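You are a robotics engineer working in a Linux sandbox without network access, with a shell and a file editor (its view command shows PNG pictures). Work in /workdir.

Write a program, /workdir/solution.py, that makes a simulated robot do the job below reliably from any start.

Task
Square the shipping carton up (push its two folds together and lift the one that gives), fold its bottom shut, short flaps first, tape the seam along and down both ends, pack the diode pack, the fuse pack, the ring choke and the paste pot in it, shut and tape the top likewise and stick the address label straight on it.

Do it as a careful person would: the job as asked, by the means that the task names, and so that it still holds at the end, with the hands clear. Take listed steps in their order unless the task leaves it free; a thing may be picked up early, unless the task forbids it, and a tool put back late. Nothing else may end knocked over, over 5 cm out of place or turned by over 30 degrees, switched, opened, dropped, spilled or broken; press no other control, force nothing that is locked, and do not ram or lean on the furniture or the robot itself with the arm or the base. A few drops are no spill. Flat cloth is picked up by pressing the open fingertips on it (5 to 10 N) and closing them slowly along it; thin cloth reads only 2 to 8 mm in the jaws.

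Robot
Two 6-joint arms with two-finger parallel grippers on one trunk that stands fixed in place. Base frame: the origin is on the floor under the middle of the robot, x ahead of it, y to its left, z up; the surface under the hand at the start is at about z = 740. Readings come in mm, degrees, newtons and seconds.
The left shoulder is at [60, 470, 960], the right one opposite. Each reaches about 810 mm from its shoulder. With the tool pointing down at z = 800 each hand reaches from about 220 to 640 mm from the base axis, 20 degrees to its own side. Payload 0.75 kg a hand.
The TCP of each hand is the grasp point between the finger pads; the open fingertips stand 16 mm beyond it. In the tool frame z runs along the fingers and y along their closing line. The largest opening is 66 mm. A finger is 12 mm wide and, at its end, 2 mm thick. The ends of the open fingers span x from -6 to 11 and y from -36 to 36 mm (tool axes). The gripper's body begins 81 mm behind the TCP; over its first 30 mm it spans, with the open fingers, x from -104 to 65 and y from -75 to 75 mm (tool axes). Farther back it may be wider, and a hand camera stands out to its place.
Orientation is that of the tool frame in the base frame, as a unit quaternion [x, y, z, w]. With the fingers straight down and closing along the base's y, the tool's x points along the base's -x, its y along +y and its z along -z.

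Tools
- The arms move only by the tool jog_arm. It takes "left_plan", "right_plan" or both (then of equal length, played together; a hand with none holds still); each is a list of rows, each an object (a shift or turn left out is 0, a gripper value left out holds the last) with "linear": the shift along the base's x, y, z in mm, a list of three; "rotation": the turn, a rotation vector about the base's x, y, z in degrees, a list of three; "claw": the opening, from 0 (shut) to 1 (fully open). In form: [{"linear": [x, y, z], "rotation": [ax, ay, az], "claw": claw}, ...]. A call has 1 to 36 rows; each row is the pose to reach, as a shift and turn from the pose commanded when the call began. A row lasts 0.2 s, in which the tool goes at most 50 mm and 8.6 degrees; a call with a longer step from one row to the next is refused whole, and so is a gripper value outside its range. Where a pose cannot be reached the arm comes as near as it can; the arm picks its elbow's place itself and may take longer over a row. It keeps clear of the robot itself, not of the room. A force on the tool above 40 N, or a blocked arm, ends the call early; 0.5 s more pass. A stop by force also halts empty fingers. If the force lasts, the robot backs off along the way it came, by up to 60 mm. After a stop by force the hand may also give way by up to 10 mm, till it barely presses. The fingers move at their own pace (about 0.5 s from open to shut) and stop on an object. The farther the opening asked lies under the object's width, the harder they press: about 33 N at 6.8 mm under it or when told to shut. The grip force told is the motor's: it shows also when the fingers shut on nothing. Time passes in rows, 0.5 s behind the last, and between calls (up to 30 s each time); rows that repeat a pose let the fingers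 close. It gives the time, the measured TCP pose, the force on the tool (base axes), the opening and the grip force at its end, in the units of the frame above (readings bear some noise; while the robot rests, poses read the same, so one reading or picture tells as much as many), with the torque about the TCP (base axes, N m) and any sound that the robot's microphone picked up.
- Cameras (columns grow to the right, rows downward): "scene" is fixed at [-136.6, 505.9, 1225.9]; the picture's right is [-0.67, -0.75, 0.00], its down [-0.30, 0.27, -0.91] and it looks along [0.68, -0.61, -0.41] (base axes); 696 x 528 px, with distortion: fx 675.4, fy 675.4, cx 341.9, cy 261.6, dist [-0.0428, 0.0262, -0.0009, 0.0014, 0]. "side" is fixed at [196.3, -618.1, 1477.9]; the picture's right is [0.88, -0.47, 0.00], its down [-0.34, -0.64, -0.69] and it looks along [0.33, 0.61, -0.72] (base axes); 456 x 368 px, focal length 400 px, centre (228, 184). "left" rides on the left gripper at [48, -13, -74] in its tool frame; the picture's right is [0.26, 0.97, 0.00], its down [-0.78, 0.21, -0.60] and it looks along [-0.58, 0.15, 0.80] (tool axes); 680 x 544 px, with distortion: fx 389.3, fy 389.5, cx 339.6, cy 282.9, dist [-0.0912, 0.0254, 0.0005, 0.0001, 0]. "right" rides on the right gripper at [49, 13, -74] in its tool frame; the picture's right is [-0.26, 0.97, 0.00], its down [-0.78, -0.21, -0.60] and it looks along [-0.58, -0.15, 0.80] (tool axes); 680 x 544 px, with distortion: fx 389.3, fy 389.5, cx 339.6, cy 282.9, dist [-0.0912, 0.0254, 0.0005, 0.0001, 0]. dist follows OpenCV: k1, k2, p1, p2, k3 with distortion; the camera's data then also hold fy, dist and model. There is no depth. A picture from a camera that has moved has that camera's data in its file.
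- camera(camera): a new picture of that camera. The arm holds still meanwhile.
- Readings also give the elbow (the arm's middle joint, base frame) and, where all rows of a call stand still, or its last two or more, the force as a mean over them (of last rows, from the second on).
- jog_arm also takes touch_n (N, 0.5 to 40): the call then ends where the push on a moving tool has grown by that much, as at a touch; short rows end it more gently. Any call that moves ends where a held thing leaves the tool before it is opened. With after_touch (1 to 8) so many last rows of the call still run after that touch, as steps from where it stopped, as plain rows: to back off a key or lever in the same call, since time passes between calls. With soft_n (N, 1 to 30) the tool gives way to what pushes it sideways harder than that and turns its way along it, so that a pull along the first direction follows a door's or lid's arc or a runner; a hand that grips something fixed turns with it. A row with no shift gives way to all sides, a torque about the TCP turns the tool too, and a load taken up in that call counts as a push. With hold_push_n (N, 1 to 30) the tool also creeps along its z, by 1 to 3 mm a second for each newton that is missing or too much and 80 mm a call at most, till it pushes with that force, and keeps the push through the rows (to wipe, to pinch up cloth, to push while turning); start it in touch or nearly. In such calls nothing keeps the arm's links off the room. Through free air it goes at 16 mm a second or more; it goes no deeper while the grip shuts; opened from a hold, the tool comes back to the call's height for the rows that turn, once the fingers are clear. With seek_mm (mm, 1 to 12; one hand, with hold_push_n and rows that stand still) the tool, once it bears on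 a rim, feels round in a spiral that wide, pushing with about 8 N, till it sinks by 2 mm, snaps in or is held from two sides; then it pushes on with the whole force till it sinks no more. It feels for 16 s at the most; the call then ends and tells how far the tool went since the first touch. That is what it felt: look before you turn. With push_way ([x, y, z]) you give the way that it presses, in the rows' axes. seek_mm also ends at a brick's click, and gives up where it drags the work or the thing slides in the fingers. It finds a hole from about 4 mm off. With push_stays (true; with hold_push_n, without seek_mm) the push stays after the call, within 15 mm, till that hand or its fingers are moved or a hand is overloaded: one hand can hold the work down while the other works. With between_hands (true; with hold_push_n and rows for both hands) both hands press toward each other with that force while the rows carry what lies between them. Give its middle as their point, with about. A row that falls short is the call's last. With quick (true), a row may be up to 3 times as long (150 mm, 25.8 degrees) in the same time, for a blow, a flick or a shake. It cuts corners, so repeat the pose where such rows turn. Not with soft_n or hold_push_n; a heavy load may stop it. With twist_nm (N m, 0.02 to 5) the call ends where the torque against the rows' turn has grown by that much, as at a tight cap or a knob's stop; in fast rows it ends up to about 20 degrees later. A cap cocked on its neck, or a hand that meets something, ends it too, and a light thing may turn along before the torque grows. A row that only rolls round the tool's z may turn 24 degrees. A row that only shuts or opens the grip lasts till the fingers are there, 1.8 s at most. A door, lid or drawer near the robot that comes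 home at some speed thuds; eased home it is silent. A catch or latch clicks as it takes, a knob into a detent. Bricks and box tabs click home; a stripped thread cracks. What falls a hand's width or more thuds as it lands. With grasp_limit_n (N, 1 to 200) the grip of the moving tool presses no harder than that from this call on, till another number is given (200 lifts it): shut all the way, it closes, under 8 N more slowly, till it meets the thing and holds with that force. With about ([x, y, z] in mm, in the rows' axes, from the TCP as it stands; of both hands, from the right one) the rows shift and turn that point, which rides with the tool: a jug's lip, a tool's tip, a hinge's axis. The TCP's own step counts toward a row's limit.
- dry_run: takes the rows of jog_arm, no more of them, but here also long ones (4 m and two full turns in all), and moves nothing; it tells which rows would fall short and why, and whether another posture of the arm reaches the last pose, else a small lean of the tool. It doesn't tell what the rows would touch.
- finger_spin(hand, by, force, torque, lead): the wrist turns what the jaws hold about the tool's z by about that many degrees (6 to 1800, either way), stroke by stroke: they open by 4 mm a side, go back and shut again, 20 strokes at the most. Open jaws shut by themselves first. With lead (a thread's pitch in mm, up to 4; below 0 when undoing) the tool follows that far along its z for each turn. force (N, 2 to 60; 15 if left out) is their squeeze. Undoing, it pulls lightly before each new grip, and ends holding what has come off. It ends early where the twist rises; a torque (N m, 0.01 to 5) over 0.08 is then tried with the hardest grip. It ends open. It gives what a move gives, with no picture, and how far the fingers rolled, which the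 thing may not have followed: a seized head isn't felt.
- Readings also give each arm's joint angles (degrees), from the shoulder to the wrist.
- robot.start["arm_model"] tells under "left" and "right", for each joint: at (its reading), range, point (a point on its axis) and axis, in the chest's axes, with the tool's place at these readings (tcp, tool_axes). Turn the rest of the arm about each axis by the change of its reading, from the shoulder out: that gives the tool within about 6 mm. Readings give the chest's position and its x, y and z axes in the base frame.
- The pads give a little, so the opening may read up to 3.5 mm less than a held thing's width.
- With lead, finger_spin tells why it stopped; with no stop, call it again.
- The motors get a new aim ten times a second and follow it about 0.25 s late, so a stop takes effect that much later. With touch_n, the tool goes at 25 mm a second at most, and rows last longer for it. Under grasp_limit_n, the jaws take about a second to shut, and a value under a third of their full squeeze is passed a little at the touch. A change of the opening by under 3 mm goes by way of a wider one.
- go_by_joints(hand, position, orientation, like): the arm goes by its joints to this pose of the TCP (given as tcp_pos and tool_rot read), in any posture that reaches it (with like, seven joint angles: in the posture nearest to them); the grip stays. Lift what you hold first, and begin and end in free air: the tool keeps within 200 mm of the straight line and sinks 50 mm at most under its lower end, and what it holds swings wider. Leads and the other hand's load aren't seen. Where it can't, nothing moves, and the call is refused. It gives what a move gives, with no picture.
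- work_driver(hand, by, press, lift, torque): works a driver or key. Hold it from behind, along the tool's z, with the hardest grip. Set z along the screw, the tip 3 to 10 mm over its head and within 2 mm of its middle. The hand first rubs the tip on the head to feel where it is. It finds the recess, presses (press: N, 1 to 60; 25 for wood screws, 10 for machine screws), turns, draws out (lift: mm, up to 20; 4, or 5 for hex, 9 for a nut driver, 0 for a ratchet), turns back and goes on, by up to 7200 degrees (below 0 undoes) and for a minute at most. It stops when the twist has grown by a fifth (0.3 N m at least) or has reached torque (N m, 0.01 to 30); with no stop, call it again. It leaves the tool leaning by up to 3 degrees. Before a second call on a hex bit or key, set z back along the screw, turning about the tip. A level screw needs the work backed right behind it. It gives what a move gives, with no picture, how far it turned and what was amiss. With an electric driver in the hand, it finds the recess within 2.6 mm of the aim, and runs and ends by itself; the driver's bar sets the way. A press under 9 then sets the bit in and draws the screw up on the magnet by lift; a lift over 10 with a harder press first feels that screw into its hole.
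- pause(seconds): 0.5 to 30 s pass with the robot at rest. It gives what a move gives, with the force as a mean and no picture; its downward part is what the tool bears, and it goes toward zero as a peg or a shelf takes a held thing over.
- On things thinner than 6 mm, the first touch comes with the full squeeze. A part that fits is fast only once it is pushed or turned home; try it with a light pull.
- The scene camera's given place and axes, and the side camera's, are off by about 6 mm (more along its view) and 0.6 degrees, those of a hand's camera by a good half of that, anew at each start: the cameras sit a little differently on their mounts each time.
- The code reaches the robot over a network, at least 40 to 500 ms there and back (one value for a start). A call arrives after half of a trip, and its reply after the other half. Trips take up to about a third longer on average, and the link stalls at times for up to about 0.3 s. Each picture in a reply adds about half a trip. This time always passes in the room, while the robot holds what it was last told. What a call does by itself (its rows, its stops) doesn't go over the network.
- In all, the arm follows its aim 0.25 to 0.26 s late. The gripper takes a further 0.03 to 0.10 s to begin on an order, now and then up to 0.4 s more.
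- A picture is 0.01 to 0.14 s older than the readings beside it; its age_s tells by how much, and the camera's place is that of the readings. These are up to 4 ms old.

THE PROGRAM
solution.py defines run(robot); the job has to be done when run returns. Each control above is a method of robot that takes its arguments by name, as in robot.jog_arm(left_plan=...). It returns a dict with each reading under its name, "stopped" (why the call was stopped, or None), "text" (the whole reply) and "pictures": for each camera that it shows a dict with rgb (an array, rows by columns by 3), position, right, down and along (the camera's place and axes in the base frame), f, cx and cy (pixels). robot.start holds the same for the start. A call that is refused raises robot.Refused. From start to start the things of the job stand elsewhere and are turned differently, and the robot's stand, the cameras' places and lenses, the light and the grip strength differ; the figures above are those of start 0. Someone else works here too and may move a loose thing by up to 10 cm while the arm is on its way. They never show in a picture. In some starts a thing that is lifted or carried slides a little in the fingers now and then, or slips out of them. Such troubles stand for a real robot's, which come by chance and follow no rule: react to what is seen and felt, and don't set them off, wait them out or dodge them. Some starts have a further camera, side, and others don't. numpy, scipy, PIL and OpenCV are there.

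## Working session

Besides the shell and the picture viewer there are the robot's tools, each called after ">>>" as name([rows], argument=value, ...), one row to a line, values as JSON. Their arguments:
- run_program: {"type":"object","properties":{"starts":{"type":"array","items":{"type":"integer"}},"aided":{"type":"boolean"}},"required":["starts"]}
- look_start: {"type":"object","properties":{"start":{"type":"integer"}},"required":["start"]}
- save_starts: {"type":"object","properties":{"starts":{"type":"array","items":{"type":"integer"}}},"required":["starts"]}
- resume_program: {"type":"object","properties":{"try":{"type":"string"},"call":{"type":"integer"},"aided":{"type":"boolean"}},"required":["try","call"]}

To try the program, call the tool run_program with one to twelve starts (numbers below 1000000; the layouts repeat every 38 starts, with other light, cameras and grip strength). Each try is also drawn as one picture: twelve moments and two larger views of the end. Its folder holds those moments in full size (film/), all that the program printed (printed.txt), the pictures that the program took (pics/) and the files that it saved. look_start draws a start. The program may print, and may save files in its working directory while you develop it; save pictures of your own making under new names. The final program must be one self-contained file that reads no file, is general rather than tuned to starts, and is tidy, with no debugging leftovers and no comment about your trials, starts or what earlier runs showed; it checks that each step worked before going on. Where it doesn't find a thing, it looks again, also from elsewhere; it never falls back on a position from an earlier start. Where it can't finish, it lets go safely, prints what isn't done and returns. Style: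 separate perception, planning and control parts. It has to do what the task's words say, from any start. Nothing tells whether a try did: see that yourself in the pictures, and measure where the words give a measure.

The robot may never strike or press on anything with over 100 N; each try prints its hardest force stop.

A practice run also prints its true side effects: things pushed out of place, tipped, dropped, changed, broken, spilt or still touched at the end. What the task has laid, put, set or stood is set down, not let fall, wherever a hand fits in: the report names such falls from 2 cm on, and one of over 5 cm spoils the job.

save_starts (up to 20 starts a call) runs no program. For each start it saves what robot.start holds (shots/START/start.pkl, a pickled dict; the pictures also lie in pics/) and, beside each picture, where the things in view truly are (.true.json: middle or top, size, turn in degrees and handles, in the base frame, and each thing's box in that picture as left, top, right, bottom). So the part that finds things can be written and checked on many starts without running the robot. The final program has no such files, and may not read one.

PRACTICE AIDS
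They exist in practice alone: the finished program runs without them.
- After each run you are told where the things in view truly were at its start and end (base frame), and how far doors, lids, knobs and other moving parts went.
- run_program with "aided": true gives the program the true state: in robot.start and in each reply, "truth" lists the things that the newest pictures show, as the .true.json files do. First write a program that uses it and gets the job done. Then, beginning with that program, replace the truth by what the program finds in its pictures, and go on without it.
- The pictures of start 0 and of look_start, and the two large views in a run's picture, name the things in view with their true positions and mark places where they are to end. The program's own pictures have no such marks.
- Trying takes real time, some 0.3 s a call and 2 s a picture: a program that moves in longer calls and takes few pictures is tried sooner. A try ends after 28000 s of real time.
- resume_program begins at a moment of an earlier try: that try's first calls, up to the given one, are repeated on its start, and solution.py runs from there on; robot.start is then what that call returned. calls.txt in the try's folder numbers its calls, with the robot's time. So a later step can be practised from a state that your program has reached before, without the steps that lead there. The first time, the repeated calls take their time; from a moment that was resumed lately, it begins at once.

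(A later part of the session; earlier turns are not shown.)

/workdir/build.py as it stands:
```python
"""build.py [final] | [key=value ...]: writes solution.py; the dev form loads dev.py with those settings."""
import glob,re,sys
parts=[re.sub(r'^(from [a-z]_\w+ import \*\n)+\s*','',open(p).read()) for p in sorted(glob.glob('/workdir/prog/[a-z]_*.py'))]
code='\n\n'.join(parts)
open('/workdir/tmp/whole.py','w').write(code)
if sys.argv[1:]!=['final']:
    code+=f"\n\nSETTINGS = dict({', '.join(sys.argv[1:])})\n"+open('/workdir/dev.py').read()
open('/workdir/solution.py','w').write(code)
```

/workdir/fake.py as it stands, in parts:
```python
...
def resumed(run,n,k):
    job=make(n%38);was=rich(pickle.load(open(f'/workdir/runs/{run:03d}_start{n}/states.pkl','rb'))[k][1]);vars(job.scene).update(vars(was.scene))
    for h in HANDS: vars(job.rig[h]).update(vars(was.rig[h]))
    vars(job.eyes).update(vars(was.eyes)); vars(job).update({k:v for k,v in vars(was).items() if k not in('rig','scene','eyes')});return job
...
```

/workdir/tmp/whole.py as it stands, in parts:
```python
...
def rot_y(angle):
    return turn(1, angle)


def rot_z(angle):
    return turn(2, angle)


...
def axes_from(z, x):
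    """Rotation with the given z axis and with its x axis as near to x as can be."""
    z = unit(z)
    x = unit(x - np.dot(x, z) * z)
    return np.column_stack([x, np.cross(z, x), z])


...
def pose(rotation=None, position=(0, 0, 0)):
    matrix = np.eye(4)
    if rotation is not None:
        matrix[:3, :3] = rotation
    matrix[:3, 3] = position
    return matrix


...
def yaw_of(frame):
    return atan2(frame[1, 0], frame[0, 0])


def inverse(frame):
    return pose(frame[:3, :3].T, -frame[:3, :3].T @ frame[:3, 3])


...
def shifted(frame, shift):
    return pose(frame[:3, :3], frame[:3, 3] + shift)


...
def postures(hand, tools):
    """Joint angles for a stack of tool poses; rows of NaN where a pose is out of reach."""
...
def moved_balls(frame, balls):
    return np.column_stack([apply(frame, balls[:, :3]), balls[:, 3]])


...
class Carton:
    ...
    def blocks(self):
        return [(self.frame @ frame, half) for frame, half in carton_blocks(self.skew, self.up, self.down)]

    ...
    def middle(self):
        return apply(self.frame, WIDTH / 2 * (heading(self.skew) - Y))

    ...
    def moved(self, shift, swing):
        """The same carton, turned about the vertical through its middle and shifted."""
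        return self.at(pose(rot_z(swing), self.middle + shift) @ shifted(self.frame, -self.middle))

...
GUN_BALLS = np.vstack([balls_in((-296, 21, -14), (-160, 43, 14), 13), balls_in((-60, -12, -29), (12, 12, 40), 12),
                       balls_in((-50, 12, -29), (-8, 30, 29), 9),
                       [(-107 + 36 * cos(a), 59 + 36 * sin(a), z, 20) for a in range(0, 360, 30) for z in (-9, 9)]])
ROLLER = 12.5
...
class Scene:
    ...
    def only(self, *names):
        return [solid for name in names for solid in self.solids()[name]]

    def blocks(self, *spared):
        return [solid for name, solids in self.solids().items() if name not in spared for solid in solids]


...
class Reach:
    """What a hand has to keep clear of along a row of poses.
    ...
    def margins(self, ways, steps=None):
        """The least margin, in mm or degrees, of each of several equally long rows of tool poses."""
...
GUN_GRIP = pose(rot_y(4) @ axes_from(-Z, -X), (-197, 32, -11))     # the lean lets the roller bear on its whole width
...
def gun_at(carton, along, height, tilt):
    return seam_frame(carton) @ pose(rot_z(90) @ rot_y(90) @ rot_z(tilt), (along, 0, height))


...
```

View /workdir/tmp/a.png

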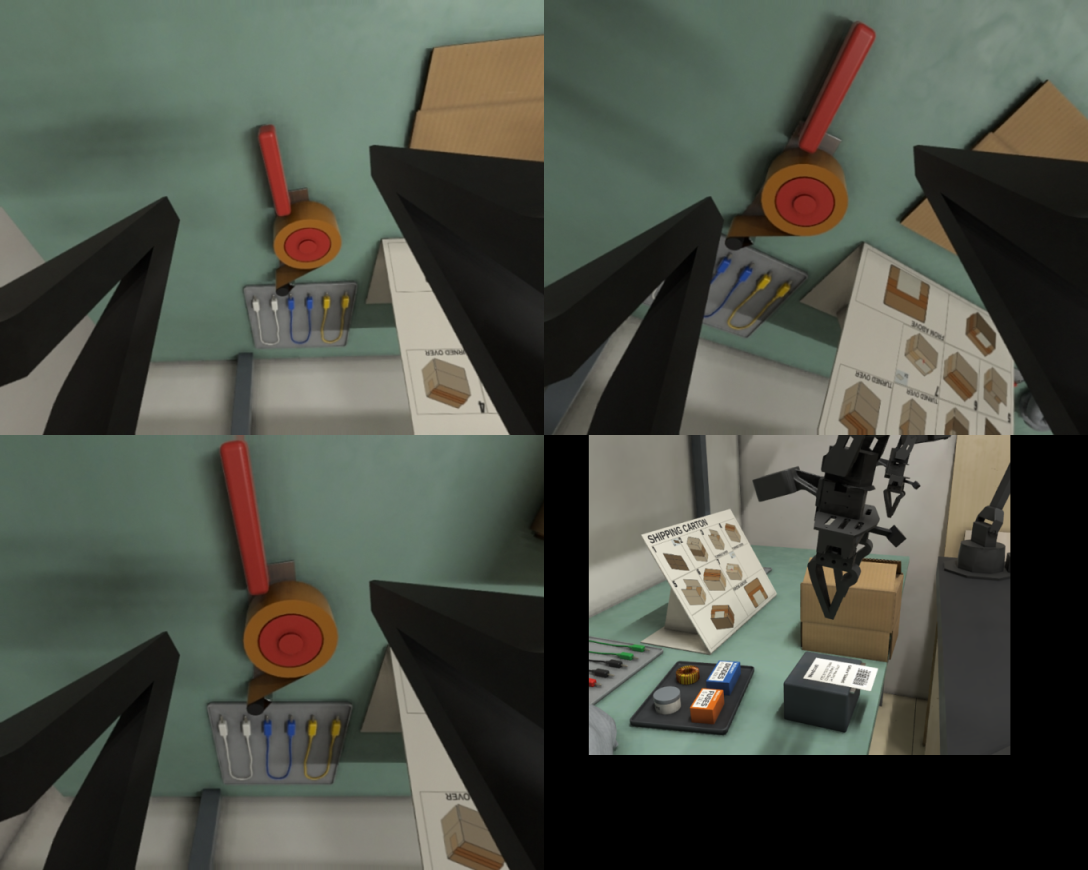

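```bash
cd /workdir; sed -n 175,420p prog/c_perception.py
```

```text
def other_than_board(view):
    return 0.5 - view.like(BOARD_TINT, 0.25)


def red_colour(view):
    return 2 * view.like(RED_TINT, 0.6) * view.above(-2.2) - 1


def paper(view):
    return view.like((0.2, 0.05), 0.13) * view.above(0.12)


def label_colour(view):
    return 2 * cv2.morphologyEx(paper(view), cv2.MORPH_CLOSE, np.ones((7, 7), np.uint8)) - 1


def dark_colour(view):
    return view.like(GREY_TINT, 0.11) * (1 - view.above(-0.3)) - view.like((0, 0), 0.09)


def bench_colour(view):
    unsure = np.maximum.reduce([view.like(BOARD_TINT, 0.15), view.like(TAPE_TINT, 0.35), view.like(RED_TINT, 0.6)])
    return 2 * view.like((0, 0), 0.1) * view.above(-1) - 1 + unsure


def tape_colour(view):
    return 2 * view.like(TAPE_TINT, 0.3) - 1


def filled(votes):
    """The patches that have the votes, with their holes filled and with the pixel that blur takes from their edge."""
    mask = cv2.morphologyEx((votes > 0.5).astype(np.uint8), cv2.MORPH_CLOSE, np.ones((7, 7), np.uint8))
    outlines, _ = cv2.findContours(mask, cv2.RETR_EXTERNAL, cv2.CHAIN_APPROX_SIMPLE)
    return 2 * cv2.dilate(cv2.drawContours(mask, outlines, -1, 1, -1), np.ones((3, 3), np.uint8)).astype(np.float32) - 1


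def pack_colour(lit, shaded):
    def colour(view):
        own = np.maximum(view.like(lit, 0.62), view.like(shaded, 0.2) * (1 - view.above(-0.8))) * view.above(-2.2)
        close = cv2.dilate(cv2.erode(own, np.ones((3, 3), np.uint8)), np.ones((45, 45), np.uint8))
        return filled(np.maximum(own, view.like((0.2, 0.05), 0.16) * view.above(0) * close))
    return colour


def choke_colour(view):
    return filled(view.like((0.55, -1.25), 0.8) * view.above(-2.6) * (1 - view.like(FUSE_TINT, 0.3)))


def pot_colour(view):
    """Grey, and lighter than the grey tray if that lies round it."""
    mat = view.like((0, 0), 0.07)
    on_mat = np.clip(4 * cv2.blur(mat, (151, 151)) - 1, 0, 1)
    grey = view.like(GREY_TINT, 0.1 + 0.03 * on_mat) * (1 - mat) * view.seen
    around = cv2.blur(grey * np.clip(view.light + 1, -0.5, 0.5), (151, 151)) - 1 - 0.7 * on_mat
    return 2 * cv2.morphologyEx(grey * view.above(around + 0.23), cv2.MORPH_CLOSE, np.ones((9, 9), np.uint8)) - 1


def disc(centre, radius, heights):
    return np.array([(centre[0] + radius * cos(a), centre[1] + radius * sin(a), z) for a in range(0, 360, 20) for z in heights])


def brick(low, high):
    return corners(block(WORLD, low, high))


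@dataclass
class Looks:
    """How a rigid thing shows: its colour, convex parts in its frame, and the height of its outline."""
    colour: object
    parts: list
    height: float
    period: int = 360
    good_fit: float = 0.5

    @property
    def centre(self):
        return np.append(np.mean([part[:, :2].mean(0) for part in self.parts], axis=0), 0)

    def centred(self):
        return replace(self, parts=[part - self.centre for part in self.parts])


def pack_looks(name, *tints):
    return Looks(pack_colour(*tints), [corners(standing(WORLD, GOODS[name]))], GOODS[name][2] * 0.7, 180, 0.45)


LOOKS = {'diode pack': pack_looks('diode pack', DIODE_TINT, (-0.08, 0.4)), 'fuse pack': pack_looks('fuse pack', FUSE_TINT, FUSE_TINT),
         'ring choke': Looks(choke_colour, [disc((0, 0), 22, (3, 21))], 14, 10, 0.42),
         'paste pot': Looks(pot_colour, [disc((0, 0), 22.5, (6, 30))], 25, 10, 0.45),
         'label': Looks(label_colour, [corners(standing(WORLD, np.append(LABEL_SIZE, 0.3)))], 0, 180),
         'tray': Looks(dark_colour, [corners(standing(WORLD, TRAY_SIZE))], 8, 180),
         'feeder': Looks(dark_colour, [corners(standing(WORLD, FEEDER_SIZE))], 55, 180, 0.35),
         'gun': Looks(red_colour, [disc((-107, 59), 36.7, (23.5,)), brick((-296, 22, -14), (-167, 42, 13))], 15),
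         'flat carton': Looks(board_colour, [corners(solid) for solid in flat_carton(WORLD).blocks()], 6, 180)}


def cover(view, parts):
    """A window of the picture and the mask, in it, of the convex parts."""
    outlines = [view.project(part) for part in parts]
    spread = np.vstack(outlines)
    low = np.clip(spread.min(0) - 12, 0, np.subtract(PICTURE, 1)).astype(int)
    high = np.clip(spread.max(0) + 12, low + 1, PICTURE).astype(int)
    mask = np.zeros((high - low)[::-1], np.uint8)
    for outline in outlines:
        cv2.fillConvexPoly(mask, cv2.convexHull(((outline - low) * 8).astype(np.int32)), 1, cv2.LINE_8, 3)
    return np.s_[low[1]:high[1], low[0]:high[0]], mask


def fit(views, colour, shape, steps, rounds=6):
    """The values, sought from zero on, at which the parts shape(values) cover the colour best.

    Also returns how well they do: the agreement just inside and outside the outline, from -1 to 1.
    """
    maps = [(colour(view) * view.seen).astype(np.float32) for view in views]

    def score(values):
        parts = shape(values)
        covers = [cover(view, parts) for view in views]
        return sum(cv2.mean(votes[window], mask)[0] * cv2.countNonZero(mask) for votes, (window, mask) in zip(maps, covers))

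    values, steps = np.zeros(len(steps)), np.array(steps, float)
    best = score(values)
    for _ in range(rounds):
        for _ in range(8):
            start = values
            for step in np.diag(steps)[steps > 0]:
                for trial in (values + step, values - step):
                    if (found := score(trial)) > best:
                        values, best = trial, found
                        break
            if values is start:
                break
            if (found := score(2 * values - start)) > best:
                values, best = 2 * values - start, found
        steps /= 2
    inside, outside = [], []
    for view, votes in zip(views, maps):
        window, mask = cover(view, shape(values))
        rim, seen = np.ones((11, 11), np.uint8), view.seen[window]
        inside.append(votes[window][seen & (mask > cv2.erode(mask, rim))])
        outside.append(votes[window][seen & (mask < cv2.dilate(mask, rim))])
    inside, outside = np.concatenate(inside), np.concatenate(outside)
    return values, (inside.mean() - outside.mean()) / 2 if min(len(inside), len(outside)) > 250 else -1.0


def nudged(frame, values):
    """The frame shifted along x and y, turned about the vertical, and raised."""
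    return pose(rot_z(values[2]) @ frame[:3, :3], frame[:3, 3] + (values[0], values[1], values[3] if len(values) > 3 else 0))


def search(views, looks, near, reach, swing):
    """The likeliest place within reach and swing of the frame near, from a map as seen from above."""
    cell, size = 4.0, max(np.abs(np.vstack(looks.parts)[:, :2]).max() * 1.42, 30) + 16
    half, border = int(size / cell), int((reach + size) / cell) + 1
    grid = np.arange(-border, border + 1) * cell
    plane = near[:3, 3] + np.dstack([*np.meshgrid(grid, grid), np.full((len(grid),) * 2, looks.height)])
    votes = counts = 0
    for view in views:
        pixels = view.project(plane).astype(np.float32)
        votes = votes + cv2.remap((looks.colour(view) * view.seen).astype(np.float32), pixels, None, cv2.INTER_LINEAR)
        counts = counts + cv2.remap(view.seen.astype(np.float32), pixels, None, cv2.INTER_LINEAR)
    above = (votes / (counts + 0.3)).astype(np.float32)
    found = []
    for turned in np.arange(-min(swing, looks.period / 2), min(swing, looks.period / 2 - 1) + 1, 10):
        mask = np.zeros((2 * half + 1,) * 2, np.uint8)
        for part in looks.parts:
            outline = (part @ (rot_z(turned) @ near[:3, :3]).T)[:, :2] / cell + half
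            cv2.fillConvexPoly(mask, cv2.convexHull(outline.round().astype(np.int32)), 1)
        rim = cv2.dilate(mask, np.ones((7, 7), np.uint8)) - mask
        match = cv2.matchTemplate(above, (mask / mask.sum() - 0.7 * rim / rim.sum()).astype(np.float32), cv2.TM_CCORR)
        _, best, _, corner = cv2.minMaxLoc(match)
        found.append((best, *(np.array(corner) + half - border) * cell, turned))
    return nudged(near, max(found)[1:])


def locate(views, name, near, reach=130, swing=180, rise=0):
    """The frame of a rigid thing and how well it fits; with rise its height is measured too."""
    if not views:
        return near, -1.0
    looks, centre = LOOKS[name].centred(), pose(None, LOOKS[name].centre)
    start = search(views, looks, near @ centre, reach, swing) if reach else near @ centre
    values, quality = fit(views, looks.colour, lambda v: [apply(nudged(start, v), part) for part in looks.parts],
                          (6, 6, 4 * (looks.period > 10), rise), 5)
    return nudged(start, values) @ inverse(centre), quality


def giving_way(views, middle):
    """The flat carton's frame with x toward the fold that gives: the slots of its upper side lie nearer the other."""
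    def light(along):
        slot = [(along, side * across, 11) for side in (-1, 1) for across in range(55, 111, 2)]
        lines = [np.concatenate([seen_values(view, view.light, apply(middle, np.add(slot, shift * X))) for view in views])
                 for shift in range(-6, 7)]
        return min(line.mean() if len(line) > 10 else np.nan for line in lines)
    return middle @ flat_pose(0, 0, 0, 180) if light(30) < light(-30) - 0.25 else middle


def locate_carton(views, carton, flaps=()):
    """The carton as the views show it, and how well it fits; the named up flaps are measured too."""
    def changed(start, values):
        return replace(start, frame=nudged(start.frame, values[:3]),
                       up=tuple(np.clip(start.up + values[4:], -60, 92).tolist())).skewed(start.skew + values[3])

    def fitted(start, steps, rounds):
        values, quality = fit(views, board_colour, lambda v: [corners(solid) for solid in changed(start, v).blocks()], steps, rounds)
        return changed(start, values), quality

    rough, _ = fitted(carton, (32, 32, 8, 0, 0, 0, 0, 0), 3)
    return fitted(rough, (4, 4, 2, 8 * carton.loose, *(44 * (k in flaps) for k in range(4))), 5)


def taped_way(views, carton):
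    """The outline does not tell which end is the taped one, but the tape on the side that faces up does."""
    def shown(state):
        up = state.frame[2, :3].round()
        if up[2] < 0:
            return 0.4
        points = np.linspace((-90, 0, 0), (90, 0, 0), 40) if up[2] else np.linspace((0, 0, -5), (0, 0, -25), 20) + OUTER[0] * up
        return np.nan_to_num(share_of(views, tape_colour, apply(state.frame, points + OUTER[2] * Z)))
    return max(carton, carton.reversed(), key=shown)


def shows_bench(view, edge):
    """For each pixel whether the front part of the bench lies behind it."""
    rays = view.rays(np.dstack(np.meshgrid(*map(np.arange, PICTURE)))) @ edge[:3, :3]
    camera = apply(inverse(edge), view.frame[:3, 3])
    inward = camera[0] + camera[2] * rays[..., 0] / np.maximum(-rays[..., 2], 1e-6)
    return (inward > 5) & (inward < 430)


def disagreement(view, carton, edge):
    """The share of the carton's image that shows the bench, or cardboard that reaches out of it on the bench."""
    window, part = cover(view, [corners(solid) for solid in carton.blocks()])
    mask, margin = np.zeros(PICTURE[::-1], np.uint8), np.ones((25, 25), np.uint8)
    mask[window] = part
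    votes = board_colour(view) * view.seen
    _, patches = cv2.connectedComponents(cv2.morphologyEx((votes > 0.5).astype(np.uint8), cv2.MORPH_OPEN, margin[:11, :11]))
    own = np.isin(patches, patches[(mask > 0) & (patches > 0)]) & shows_bench(view, edge)
    wrong = ((bench_colour(view) * view.seen > 0.5) & (cv2.erode(mask, margin) > 0)) | (own & (cv2.dilate(mask, margin) == 0))
    return wrong.sum() / (((mask > 0) & view.seen).sum() + 30000)


def find_edge(views, table):
    """A frame on the bench's near edge, with x pointing inward."""
    ends = np.array([(280, -650, table), (280, 250, table)])
```

```bash
cd /workdir; sed -n 1,135p prog/d_stages.py; grep -n "^class Reach" -A75 prog/d_planning.py
```

```text
from d_planning import *


# ======================================================================================
# Planning of the steps: where the carton is to stand, and how each hand meets it
# ======================================================================================

ENOUGH = 12.0
ROLLS = tuple(range(-180, 180, 30))
TIP = np.array([(x, y, 16.0) for x in (-2, 8) for y in (-2, 2)])
SHANK = np.array([(x, y, 0.0) for x in (-6, 11) for y in (-8, 8)])


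@dataclass
class Plan:
    """For each hand a function that gives its pose, and how safe the whole is; below 0 it is not."""
    score: float
    tools: dict

    def poses(self, *sample):
        return {hand: tool(*sample) for hand, tool in self.tools.items()}

    def ways(self, samples):
        return {hand: [tool(*sample) for sample in samples] for hand, tool in self.tools.items()}


@dataclass
class Wish:
    """One hand's part in a step: its pose as tool(value, *sample), and the values to choose from."""
    hand: str
    tool: object
    options: list
    gap: float = 0
    elbow: float = FREE_ELBOW
    load: np.ndarray = field(default_factory=lambda: NO_BALLS)
    standoff: float = STANDOFF


def plan_hands(scene, samples, cartons, *wishes, touched=('carton', 'table')):
    """Chooses for one hand after the other. cartons holds the carton's state at each sample, or is None."""
    fixed = scene.only(*(name for name in touched if name != 'carton' and name not in scene.goods))
    near = [fixed + (carton.blocks() if carton else []) for carton in cartons or [None] * len(samples)]
    plan, other = Plan(AMPLE, {}), None
    for wish in wishes:
        reach = Reach(wish.hand, scene.blocks(*touched), near, wish.gap, wish.load, wish.elbow, other)
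        score, plan.tools[wish.hand] = reach.best(wish.tool, samples, wish.options, wish.standoff)
        plan.score = min(plan.score, score)
        if score < -20:
            return Plan(score, {rest.hand: functools.partial(rest.tool, rest.options[0][1]) for rest in wishes} | plan.tools)
        balls = np.vstack([finger_balls(round(wish.gap)), wish.load, body_balls(wish.hand)])
        other = [arm_balls(wish.hand, joints, balls) for joints in postures(wish.hand, plan.ways(samples)[wish.hand])]
    return plan


@functools.cache
def stances(azimuths, leans, rolls=ROLLS):
    """Tool axes to choose from, each with a cost; the first azimuth and the first lean cost nothing."""
    return [(abs(azimuth - azimuths[0]) / 20 + abs(lean - leans[0]) / 6, leaning(azimuth, lean, roll))
            for azimuth in azimuths for lean in leans for roll in rolls]


def lowest(tool):
    return apply(tool, TIP)[:, 2].min()


def uppermost(tool, gap):
    """The height of the higher fingertip."""
    return lowest(tool) + gap / 2 * abs(tool[2, 1])


def toward_shoulder(hand, point):
    return atan2(*(SHOULDER[hand] - point)[1::-1])


def clearance(scene, cartons):
    """The least distance between the carton, in any of these states, and the other things or the bench's edge."""
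    points = np.array([carton.points() for carton in cartons])
    gaps = block_gaps(points, 0, scene.blocks('carton', 'table', 'stand'))
    inward = (points - scene.edge[:3, 3]) @ scene.edge[:3, 0]
    return np.minimum(gaps, np.where(points[..., 2] < scene.table + 5, inward + 15, np.inf).min(1))


def gap_score(gap):
    """Things that overlap lack more than can be forgiven."""
    return gap if gap > 0 else gap + GRAZING


def room_score(scene, *cartons):
    return gap_score(clearance(scene, cartons).min())


def passage(scene, way):
    """The clearance along a way; as much as is lacking at its start is forgiven until it has left there."""
    gaps = clearance(scene, way)
    return gap_score((gaps + max(ENOUGH - gaps[0], 0) * np.linspace(1.5, 0, len(way)).clip(0, 1)).min())


def slides(start, goal):
    """Ways over the bench: shifting and turning at once, shifting first, or turning first."""
    swing, shift = wrap(yaw_of(goal.frame) - yaw_of(start.frame)), goal.middle - start.middle
    even = np.linspace(0, 1, 7)
    early, late = (2 * even).clip(0, 1), (2 * even - 1).clip(0, 1)
    return [[start.moved(along * shift, around * swing) for along, around in zip(*shares)]
            for shares in ((even, even), (early, late), (late, early))]


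def best_slide(scene, start, goal):
    best = (-np.inf, None)
    for way in slides(start, goal):
        if best[0] < ENOUGH:
            best = max(best, (passage(scene, way), way), key=lambda pair: pair[0])
    return best


def best_place(carton, seeds, scores, moving=4.0):
    """Where the least of scores(carton there) is highest; any move from the present place has a cost.

    seeds are rows of x, y and yaw for the carton's middle. Returns that score and the carton there.
    """
    here = np.append(carton.middle[:2], yaw_of(carton.frame))
    best = {'value': -np.inf}

    def consider(place):
        change = place - here
        there = carton.moved(np.append(change[:2], 0), change[2]) if change.any() else carton
        cost = moving * change.any() + np.hypot(*change[:2]) / 150 + abs(change[2]) / 60
        score = ENOUGH
        for part in itertools.chain([ENOUGH], scores(there)):
            score = min(score, part)
            value = score - cost - 30 * (score < 0)
            if value <= best['value']:
                return False
        best.update(value=value, score=score, carton=there, place=place)
        return True

45:class Reach:
46-    """What a hand has to keep clear of along a row of poses.
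47-
48-    The whole hand clears the blocks; only its body clears those of near, which holds a list of
49-    blocks for each pose; other holds the other arm's balls for each pose.
50-    """
51-    hand: str
52-    blocks: list
53-    near: list = None
54-    gap: float = 0
55-    load: np.ndarray = field(default_factory=lambda: NO_BALLS)
56-    elbow: float = FREE_ELBOW
57-    other: list = None
58-
59-    def margins(self, ways, steps=None):
60-        """The least margin, in mm or degrees, of each of several equally long rows of tool poses."""
61-        joints = postures(self.hand, np.array(ways))
62-        margin = joint_margin(joints, self.elbow).min(-1)
63-        margin[np.nan_to_num(np.abs(np.diff(joints, axis=1))).max((1, 2), initial=0) > 150] = -99
64-        chosen = np.flatnonzero(margin > -10)
65-        front = np.vstack([finger_balls(round(self.gap)), self.load])
66-        for column, step in enumerate(steps or range(joints.shape[1])):
67-            centres, radii = arm_balls(self.hand, joints[chosen, column], np.vstack([front, body_balls(self.hand)]))
68-            gaps = block_gaps(centres, radii, self.blocks)
69-            if self.near:
70-                gaps = np.minimum(gaps, block_gaps(centres[:, len(front):], radii[len(front):], self.near[step]))
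71-            if self.other:
72-                gaps = np.minimum(gaps, ball_gaps(centres, radii, *self.other[step]))
73-            margin[chosen] = np.minimum(margin[chosen], gaps)
74-            chosen = chosen[margin[chosen] > -10]
75-        return margin
76-
77-    def best(self, tool, samples, options, standoff=0):
78-        """Of the options, each a cost and a value, the one whose poses tool(value, *sample) leave most margin.
79-
80-        The hand comes in and leaves along its fingers by standoff. Returns the margin less the
81-        cost, and the function tool with that value filled in.
82-        """
83-        steps = [0, *range(len(samples)), len(samples) - 1]
84-        backs = np.zeros((len(steps), 1))
85-        backs[[0, -1]] = standoff
86-        kept = slice(None) if standoff else slice(1, -1)
87-        best, options = (-np.inf, -np.inf, None), sorted(options, key=lambda option: option[0])
88-        for first in range(0, len(options), 24):
89-            costs, values = zip(*options[first:first + 24])
90-            if AMPLE - costs[0] <= best[0]:
91-                break
92-            ways = np.array([[tool(value, *sample) for sample in samples] for value in values])[:, steps]
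93-            ways[..., :3, 3] -= backs * ways[..., :3, 2]
94-            margins = self.margins(ways[:, kept], steps[kept])
95-            scores = np.where(margins < 0, margins - 10, np.maximum(np.minimum(margins, AMPLE) - costs, margins / 10))
96-            pick = int(np.argmax(scores + margins / 100))
97-            best = max(best, (scores[pick], margins[pick], values[pick]), key=lambda found: found[:2])
98-        return best[0], functools.partial(tool, best[2])
99-
100-
101-def free_way(hand, start, goal, tool_balls, blocks, other, rng, berth=20.0):
102-    """Postures to pass through from start to goal; the berth shrinks only where an end lies closer."""
103-    def gaps(joints):
104-        centres, radii = arm_balls(hand, joints, tool_balls)
105-        return np.minimum(block_gaps(centres, radii, blocks), ball_gaps(centres, radii, *other))
106-
107-    def span(difference):
108-        return np.linalg.norm(difference * JOINT_WEIGHT, axis=-1)
109-
110-    ends = np.array([start, goal])
111-    end_gaps = gaps(ends)
112-
113-    def clear(a, b):
114-        joints = np.linspace(a, b, int(span(b - a) / 2) + 2)[1:]
115-        needed = np.minimum(berth, (end_gaps - 1 + 1.5 * span(joints[:, None] - ends)).min(1))
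116-        return gaps(joints) > needed
117-
118-    def grow(tree, toward):
119-        """Extends the tree; tells whether it grew and whether it got there."""
120-        nearest = int(np.argmin(span(np.array([node for node, _ in tree]) - toward)))
```

```bash
cd /workdir; cat dev.py | sed -n 44,140p | cut -c1-260; cat tmp/u6.py; grep -n "def joint_margin" -A12 prog/*.py; grep -n "LIMITS\|_ELBOW" prog/a_*.py prog/b_*.py prog/d_planning.py | head
```

```text
    if isinstance(x,tuple) and x and isinstance(x[0],Carton): return [plain(v) for v in x]
    return x
def rich(x):
    if isinstance(x,tuple) and len(x)==3 and isinstance(x[0],str) and x[0]=='@':
        o=object.__new__(globals()[x[1]]); vars(o).update({k:rich(v) for k,v in x[2].items()}); return o
    if isinstance(x,dict): return {k:rich(v) for k,v in x.items()}
    if isinstance(x,list): return [rich(v) for v in x]
    return x
_trouble=Trouble.__init__
def _t(self,*a): _trouble(self,*a); self.where=f'{SPY.n if SPY else 0} {callers()}'
Trouble.__init__=_t
Trouble.__str__=lambda self: f'TROUBLE {self.args[0].args[0] if isinstance(self.args[0],Trouble) else self.args[0]} @ {self.where}'
def tr():
    T=SPY.fresh if SPY else {}
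    c=T.get('c')
    return ' '.join(f"{''.join(w[0] for w in k.split()[1:])}={t['now']:.0f}" for k,t in sorted(T.items()) if 'now' in t and abs(t['now'])>1.4 and abs(t['now']-90)>3.5 and (k not in('c back wall','c right wall') or 'c left wall' not in T))+(f" c{np.array(c['cen
def state(*hands):
    g=JOB.rig
    return ' '.join(f'|{h[0]} {apply(g[h].tool,FINGERTIP).round().astype(int)} e{(g[h].tool-g[h].goal)[:3,3].round().astype(int)} F{g[h].force.round().astype(int)} g{g[h].gap:.1f}/{SPY.last.get(h+"_grip_force",0):.0f}' for h in hands).replace('[ ','[').replace
def dbg(tag, *hands): print(SPY.n if SPY else '',tag,state(*hands),tr())
def mine():
    c=JOB.scene.carton
    return '' if c is None else f"mine{apply(c.frame,(0,-WIDTH/2-1.75,0)).round().astype(int)}y{yaw_of(c.frame):.0f} sk{c.skew:.0f} up{np.array(c.up,int)}"
_see=Eyes.see_carton
def see(self,*a,**k):
    was=mine(); v=_see(self,*a,**k); print(SPY.n,'  see',was,'->',mine(),'| true',tr()); return v
Eyes.see_carton=see
for _k in ('drag','draw','carry'):
    def _w(self,goal,*a,_f=getattr(Job,_k),_k=_k,**k):
        print(SPY.n,'  '+_k,goal.middle[:2].round(),round(yaw_of(goal.frame))); return _f(self,goal,*a,**k)
    setattr(Job,_k,_w)
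TRIES=SETTINGS.get('tries',TRIES)
if os.path.exists('/workdir/patch.py'): exec(open('/workdir/patch.py').read())
def run(robot):
    global SPY, JOB
    sys.stdout=open('out.txt','w',buffering=1); SPY=Spy(robot); JOB=job=Job(SPY); first=0; states={}; t0=time.time()
    if 'resume' in SETTINGS:
        r,first=SETTINGS['resume']; n=os.getcwd().split('start')[-1]; states=pickle.load(open(f'/workdir/runs/{r:03d}_start{n}/states.pkl','rb'))
        SPY.n,was,SPY.truth=states[first]; was=rich(was); vars(job.scene).update(vars(was.scene))
        for h in HANDS: vars(job.rig[h]).update(vars(was.rig[h]))
        vars(job.eyes).update(vars(was.eyes)); vars(job).update({k:v for k,v in vars(was).items() if k not in('rig','scene','eyes')}); job.rig.rng=was.rig.rng; job.rig.take(robot.start)
    try:
        for k,(name,stage) in list(enumerate(job.stages()))[first:SETTINGS.get('until',99)]:
            if k not in SETTINGS.get('only',range(99)): continue
            states[k]=pickle.loads(pickle.dumps((SPY.n,plain(job),SPY.truth))); STAGE[0]=k; print(f"== {k} {name} call {SPY.n} t{SPY.last.get('t',0):.0f} real {time.time()-t0:.0f}")
            try: job.attempt(stage) if not SETTINGS.get('once') else stage()
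            except Trouble as e:
                if k not in SETTINGS.get('goon',()): raise
                print(SPY.n,'SKIPPED',repr(e)); job.give_up()
            states[k+1]=pickle.loads(pickle.dumps((SPY.n,plain(job),SPY.truth)))
            pickle.dump(states,open('states.pkl','wb'))
    except Exception as e:
        print(SPY.n,'FAILED',(repr(e),[f.name for f in traceback.extract_tb(e.__traceback__)[1:]]) if isinstance(e,Trouble) else traceback.format_exc(limit=-4))
        try: job.give_up()
        except Exception as e: print(SPY.n,'give_up FAILED',traceback.format_exc(limit=-2))
    print(f"== end call {SPY.n} t{SPY.last.get('t',0):.0f} real {time.time()-t0:.0f} cpu {time.process_time():.0f}")
    pickle.dump(states,open('states.pkl','wb')); pickle.dump(SHOTS,open('shots.pkl','wb'))
from fake import *
run,n,k=map(int,sys.argv[1:4]); job=resumed(run,n,k); LOG=[]
_sh=Job.shove_feeder
Job.shove_feeder=lambda self,sh:(LOG.append(f'shove{sh[:2].round()}'),_sh(self,sh))
for kk in ('drag','draw','carry'):
    def w(self,goal,f=getattr(Job,kk),k=kk):
        LOG.append(k+where(goal));return f(self,goal)
    setattr(Job,kk,w)
for i,(name,stage) in list(enumerate(job.stages()))[k:]:
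    t=time.process_time()
    try: stage()
    except Exception as e:
        print(n,'FAIL',i,name,LOG,traceback.format_exc(limit=-3) if not isinstance(e,Trouble) else (e,[f.name for f in traceback.extract_tb(e.__traceback__)[1:]]));break
    LOG.append(f'[{i}:{time.process_time()-t:.0f}s]')
else: print(n,'ok',' '.join(LOG))
prog/d_planning.py:38:def joint_margin(joints, elbow=FREE_ELBOW):
prog/d_planning.py-39-    """How far each posture keeps from the joints' ends, the wrist's singularity and a straight elbow."""
prog/d_planning.py-40-    low = JOINT_LOW + (0, 0, elbow - 12, 0, 6, 0)
prog/d_planning.py-41-    return np.nan_to_num(np.minimum(joints - low, JOINT_HIGH - joints).min(-1) - 5, nan=-99)
prog/d_planning.py-42-
prog/d_planning.py-43-
prog/d_planning.py-44-@dataclass
prog/d_planning.py-45-class Reach:
prog/d_planning.py-46-    """What a hand has to keep clear of along a row of poses.
prog/d_planning.py-47-
prog/d_planning.py-48-    The whole hand clears the blocks; only its body clears those of near, which holds a list of
prog/d_planning.py-49-    blocks for each pose; other holds the other arm's balls for each pose.
prog/d_planning.py-50-    """
prog/d_planning.py:12:STRETCHED_ELBOW, FREE_ELBOW, LOADED_ELBOW = 42.0, 48.0, 62.0    # a straighter arm reads its own weight as an overload
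prog/d_planning.py:38:def joint_margin(joints, elbow=FREE_ELBOW):
prog/d_planning.py:56:    elbow: float = FREE_ELBOW
```

```bash
cd /workdir; python build.py final; sed -n 1,200p fake.py | grep -n "def resumed" -A16; grep -n "JOINT_LOW\b.*=\|JOINT_HIGH\b.*=" prog/*.py; cat > tmp/w1.py <<'E'
from fake import *
job=resumed(72,4,16); sc=job.scene
DEEP=pose(axes_from(-Z,-X),(-200,32,-35))
load=moved_balls(inverse(GUN_GRIP), GUN_BALLS[GUN_BALLS[:, 0] < -160])
def stood(foot,yaw,tilt): return pose(rot_z(yaw)@rot_y(90)@rot_z(tilt),(*foot,sc.table+ROLLER))
R=Reach('right',replace(sc,gun=None).blocks('table'),[sc.only('table')]*3,30,load,54)
print('carton',sc.carton.middle,sc.edge[:3,3],sc.table)
for yaw in (-70,-90,-110,-130,-150):
  for x in (340,370,400,450):
    row=[]
    for y in (-380,-430,-480,-530,-580):
        way=[shifted(stood((x,y),yaw,0),45*Z)@GUN_GRIP,stood((x,y),yaw,-41)@GUN_GRIP,stood((x,y),yaw,-41)@DEEP]
        row.append(f"{R.margins([way])[0]:5.0f}")
        if y==-430: q=postures('right',np.array(way))
    print(yaw,x,*row,q[0].round(),q[2].round())
# near end
c=sc.carton
for dx,dy in ((0,0),(0,40),(20,0),(20,40),(0,80)):
  cc=c.moved(np.array([dx,dy,0.]),-yaw_of(c.frame))
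  print(cc.middle.round(),'far',postures('right',gun_at(cc,-140,-45,5)@DEEP).round())
  for t in (52,64,75,85):
    print('   ',t,[postures('right',gun_at(cc,a,h,t)@DEEP).round() for a,h in ((131,8),(116,-46))])
E
./py tmp/w1.py
```

```text
65:def resumed(run,n,k):
66-    job=make(n%38);was=rich(pickle.load(open(f'/workdir/runs/{run:03d}_start{n}/states.pkl','rb'))[k][1]);vars(job.scene).update(vars(was.scene))
67-    for h in HANDS: vars(job.rig[h]).update(vars(was.rig[h]))
68-    vars(job.eyes).update(vars(was.eyes)); vars(job).update({k:v for k,v in vars(was).items() if k not in('rig','scene','eyes')});return job
69-def gaps(job,h):
70-    a=job.rig[h];c,r=arm_balls(h,a.target,a.tool_balls());o=job.rig[OTHER[h]].balls()
71-    return a.target.round(),{k:round(float(block_gaps(c,r,v))) for k,v in job.scene.solids().items() if block_gaps(c,r,v)<40},round(float(ball_gaps(c,r,*o)))
72-def where(c): return f'({c.middle[0]:.0f},{c.middle[1]:.0f},{yaw_of(c.frame):.0f})' if c is not None else ''
73-if __name__=='__main__':
74-    _sh=Job.shove_feeder
75-    Job.shove_feeder=lambda self,sh:(LOG.append(f'shove{sh[:2].round()}'),_sh(self,sh))
76-    for k in ('drag','draw','carry'):
77-        def w(self,goal,f=getattr(Job,k),k=k):
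78-            LOG.append(k+where(goal));return f(self,goal)
79-        setattr(Job,k,w)
80-    for n in map(int,sys.argv[1:]):
81-        job=make(n);t0=time.process_time();LOG=[]
prog/a_geometry.py:149:JOINT_LOW = np.array([-175, -104, 2, -175, 0, -175.0])    # the wrist is kept on one side of its singularity
prog/a_geometry.py:150:JOINT_HIGH = np.array([175, 73, 178, 175, 126, 175.0])
prog/d_planning.py:41:    return np.nan_to_num(np.minimum(joints - low, JOINT_HIGH - joints).min(-1) - 5, nan=-99)
carton [ 404.  -136.   788.7] [ 232.  -200.   738.2] 739.7485487340224
-70 340     8     3    -3    -8   -13 [-19.  27. 110.  62. 118.  37.] [ -7.  53.  82.  70. 109.  83.]
-70 370     7     2    -3    -9   -14 [-17.  31. 102.  65. 119.  41.] [ -7.  57.  72.  72. 110.  88.]
-70 400     5     1    -4    -9   -18 [-16.  35.  95.  68. 120.  46.] [ -6.  63.  60.  75. 112.  95.]
-70 450   -19   -27   -99   -99   -99 [-15.  43.  80.  74. 121.  54.] [ -6.  79.  26.  83. 115. 114.]
-90 340    18    13     8     2    -3 [-25.  21. 122.  72. 108.  35.] [-16.  48.  93.  77. 100.  79.]
-90 370    16    13     8     3    -2 [-23.  24. 115.  74. 108.  39.] [-15.  52.  84.  79. 100.  84.]
-90 400    12    11     8     3    -2 [-22.  28. 108.  77. 108.  42.] [-14.  56.  74.  81. 101.  90.]
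-90 450     4     2    -3   -17   -99 [-19.  34.  96.  80. 107.  49.] [-13.  66.  54.  84. 101. 101.]
-110 340    25    22    17    13     8 [-31.  14. 135.  83.  99.  31.] [-24.  43. 105.  86.  92.  73.]
-110 370    23    21    18    14     9 [-28.  17. 129.  85.  98.  34.] [-23.  46.  98.  88.  92.  77.]
-110 400    20    18    15    11     6 [-26.  20. 123.  88.  97.  37.] [-21.  49.  90.  89.  91.  82.]
-110 450    14    12     9     4    -5 [-23.  26. 112.  91.  95.  42.] [-19.  56.  75.  90.  89.  90.]
-130 340    20    25    26    22    18 [-34.   7. 148.  97.  91.  25.] [-32.  38. 119.  97.  87.  63.]
-130 370    26    27    24    21    17 [-30.   9. 143. 100.  89.  27.] [-30.  40. 113.  99.  86.  67.]
-130 400    27    25    22    19    15 [-27.  13. 137. 103.  87.  29.] [-28.  43. 107. 101.  84.  71.]
-130 450    23    21    18    14     9 [-23.  18. 128. 106.  84.  33.] [-25.  47.  95. 102.  81.  78.]
-150 340     8    12    18    26    25 [-32.  -2. 161. 118.  84.  18.] [-39.  34. 134. 110.  86.  52.]
-150 370    14    17    22    27    24 [-27.   2. 156. 123.  82.  19.] [-36.  35. 129. 113.  84.  55.]
-150 400    20    22    27    26    22 [-23.   5. 151. 126.  79.  20.] [-33.  37. 124. 116.  81.  58.]
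-150 450    29    27    25    22    19 [-19.  11. 141. 129.  75.  22.] [-29.  40. 114. 119.  77.  64.]
[ 404. -136.  789.] far [19. 46. 70. 98. 73. 58.]
    52 [array([ 66.,  -2., 155., 154.,  66., -40.]), array([ 62.,  15., 154., 152.,  80., -47.])]
    64 [array([ 74.,   7., 158., 164.,  75., -60.]), array([ 70.,  25., 155., 160.,  90., -64.])]
    75 [array([ 81.,  18., 158., 171.,  86., -74.]), array([ 76.,  35., 154., 166.,  99., -77.])]
    85 [array([ 84.,  29., 156., 174.,  95., -86.]), array([ 79.,  45., 151., 169., 106., -88.])]
[404. -96. 789.] far [23. 49. 64. 99. 69. 60.]
    52 [array([ 70.,   3., 148., 158.,  63., -41.]), array([ 67.,  17., 147., 156.,  75., -46.])]
    64 [array([ 77.,  10., 150., 166.,  71., -59.]), array([ 73.,  25., 148., 163.,  83., -62.])]
    75 [array([ 82.,  19., 150., 172.,  79., -74.]), array([ 78.,  34., 147., 168.,  91., -75.])]
    85 [array([ 85.,  29., 149., 175.,  87., -85.]), array([ 81.,  43., 144., 171.,  97., -86.])]
[ 424. -136.  789.] far [18. 50. 62. 97. 73. 62.]
    52 [array([ 61.,  -1., 153., 148.,  66., -38.]), array([ 57.,  16., 152., 146.,  80., -45.])]
    64 [array([ 68.,   7., 156., 157.,  75., -58.]), array([ 64.,  25., 154., 154.,  88., -63.])]
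    75 [array([ 74.,  18., 157., 164.,  85., -74.]), array([ 70.,  35., 153., 159.,  97., -78.])]
    85 [array([ 78.,  29., 156., 168.,  94., -86.]), array([ 73.,  45., 150., 163., 104., -89.])]
[424. -96. 789.] far [22. 53. 56. 98. 69. 65.]
    52 [array([ 66.,   4., 146., 152.,  63., -39.]), array([ 62.,  18., 145., 151.,  75., -44.])]
    64 [array([ 72.,  11., 149., 161.,  71., -58.]), array([ 69.,  25., 146., 158.,  83., -61.])]
    75 [array([ 77.,  20., 149., 167.,  79., -72.]), array([ 73.,  34., 146., 163.,  90., -75.])]
    85 [array([ 80.,  29., 148., 170.,  87., -84.]), array([ 76.,  43., 143., 166.,  96., -86.])]
[404. -56. 789.] far [27. 53. 57. 99. 65. 63.]
    52 [array([ 73.,   8., 140., 160.,  60., -42.]), array([ 70.,  20., 139., 159.,  71., -45.])]
    64 [array([ 79.,  14., 142., 168.,  66., -59.]), array([ 76.,  27., 140., 166.,  77., -61.])]
    75 [array([ 84.,  22., 142., 173.,  74., -73.]), array([ 80.,  35., 139., 170.,  84., -74.])]
    85 [array([ 86.,  30., 141., 176.,  81., -84.]), array([ 83.,  42., 137., 173.,  89., -85.])]
```

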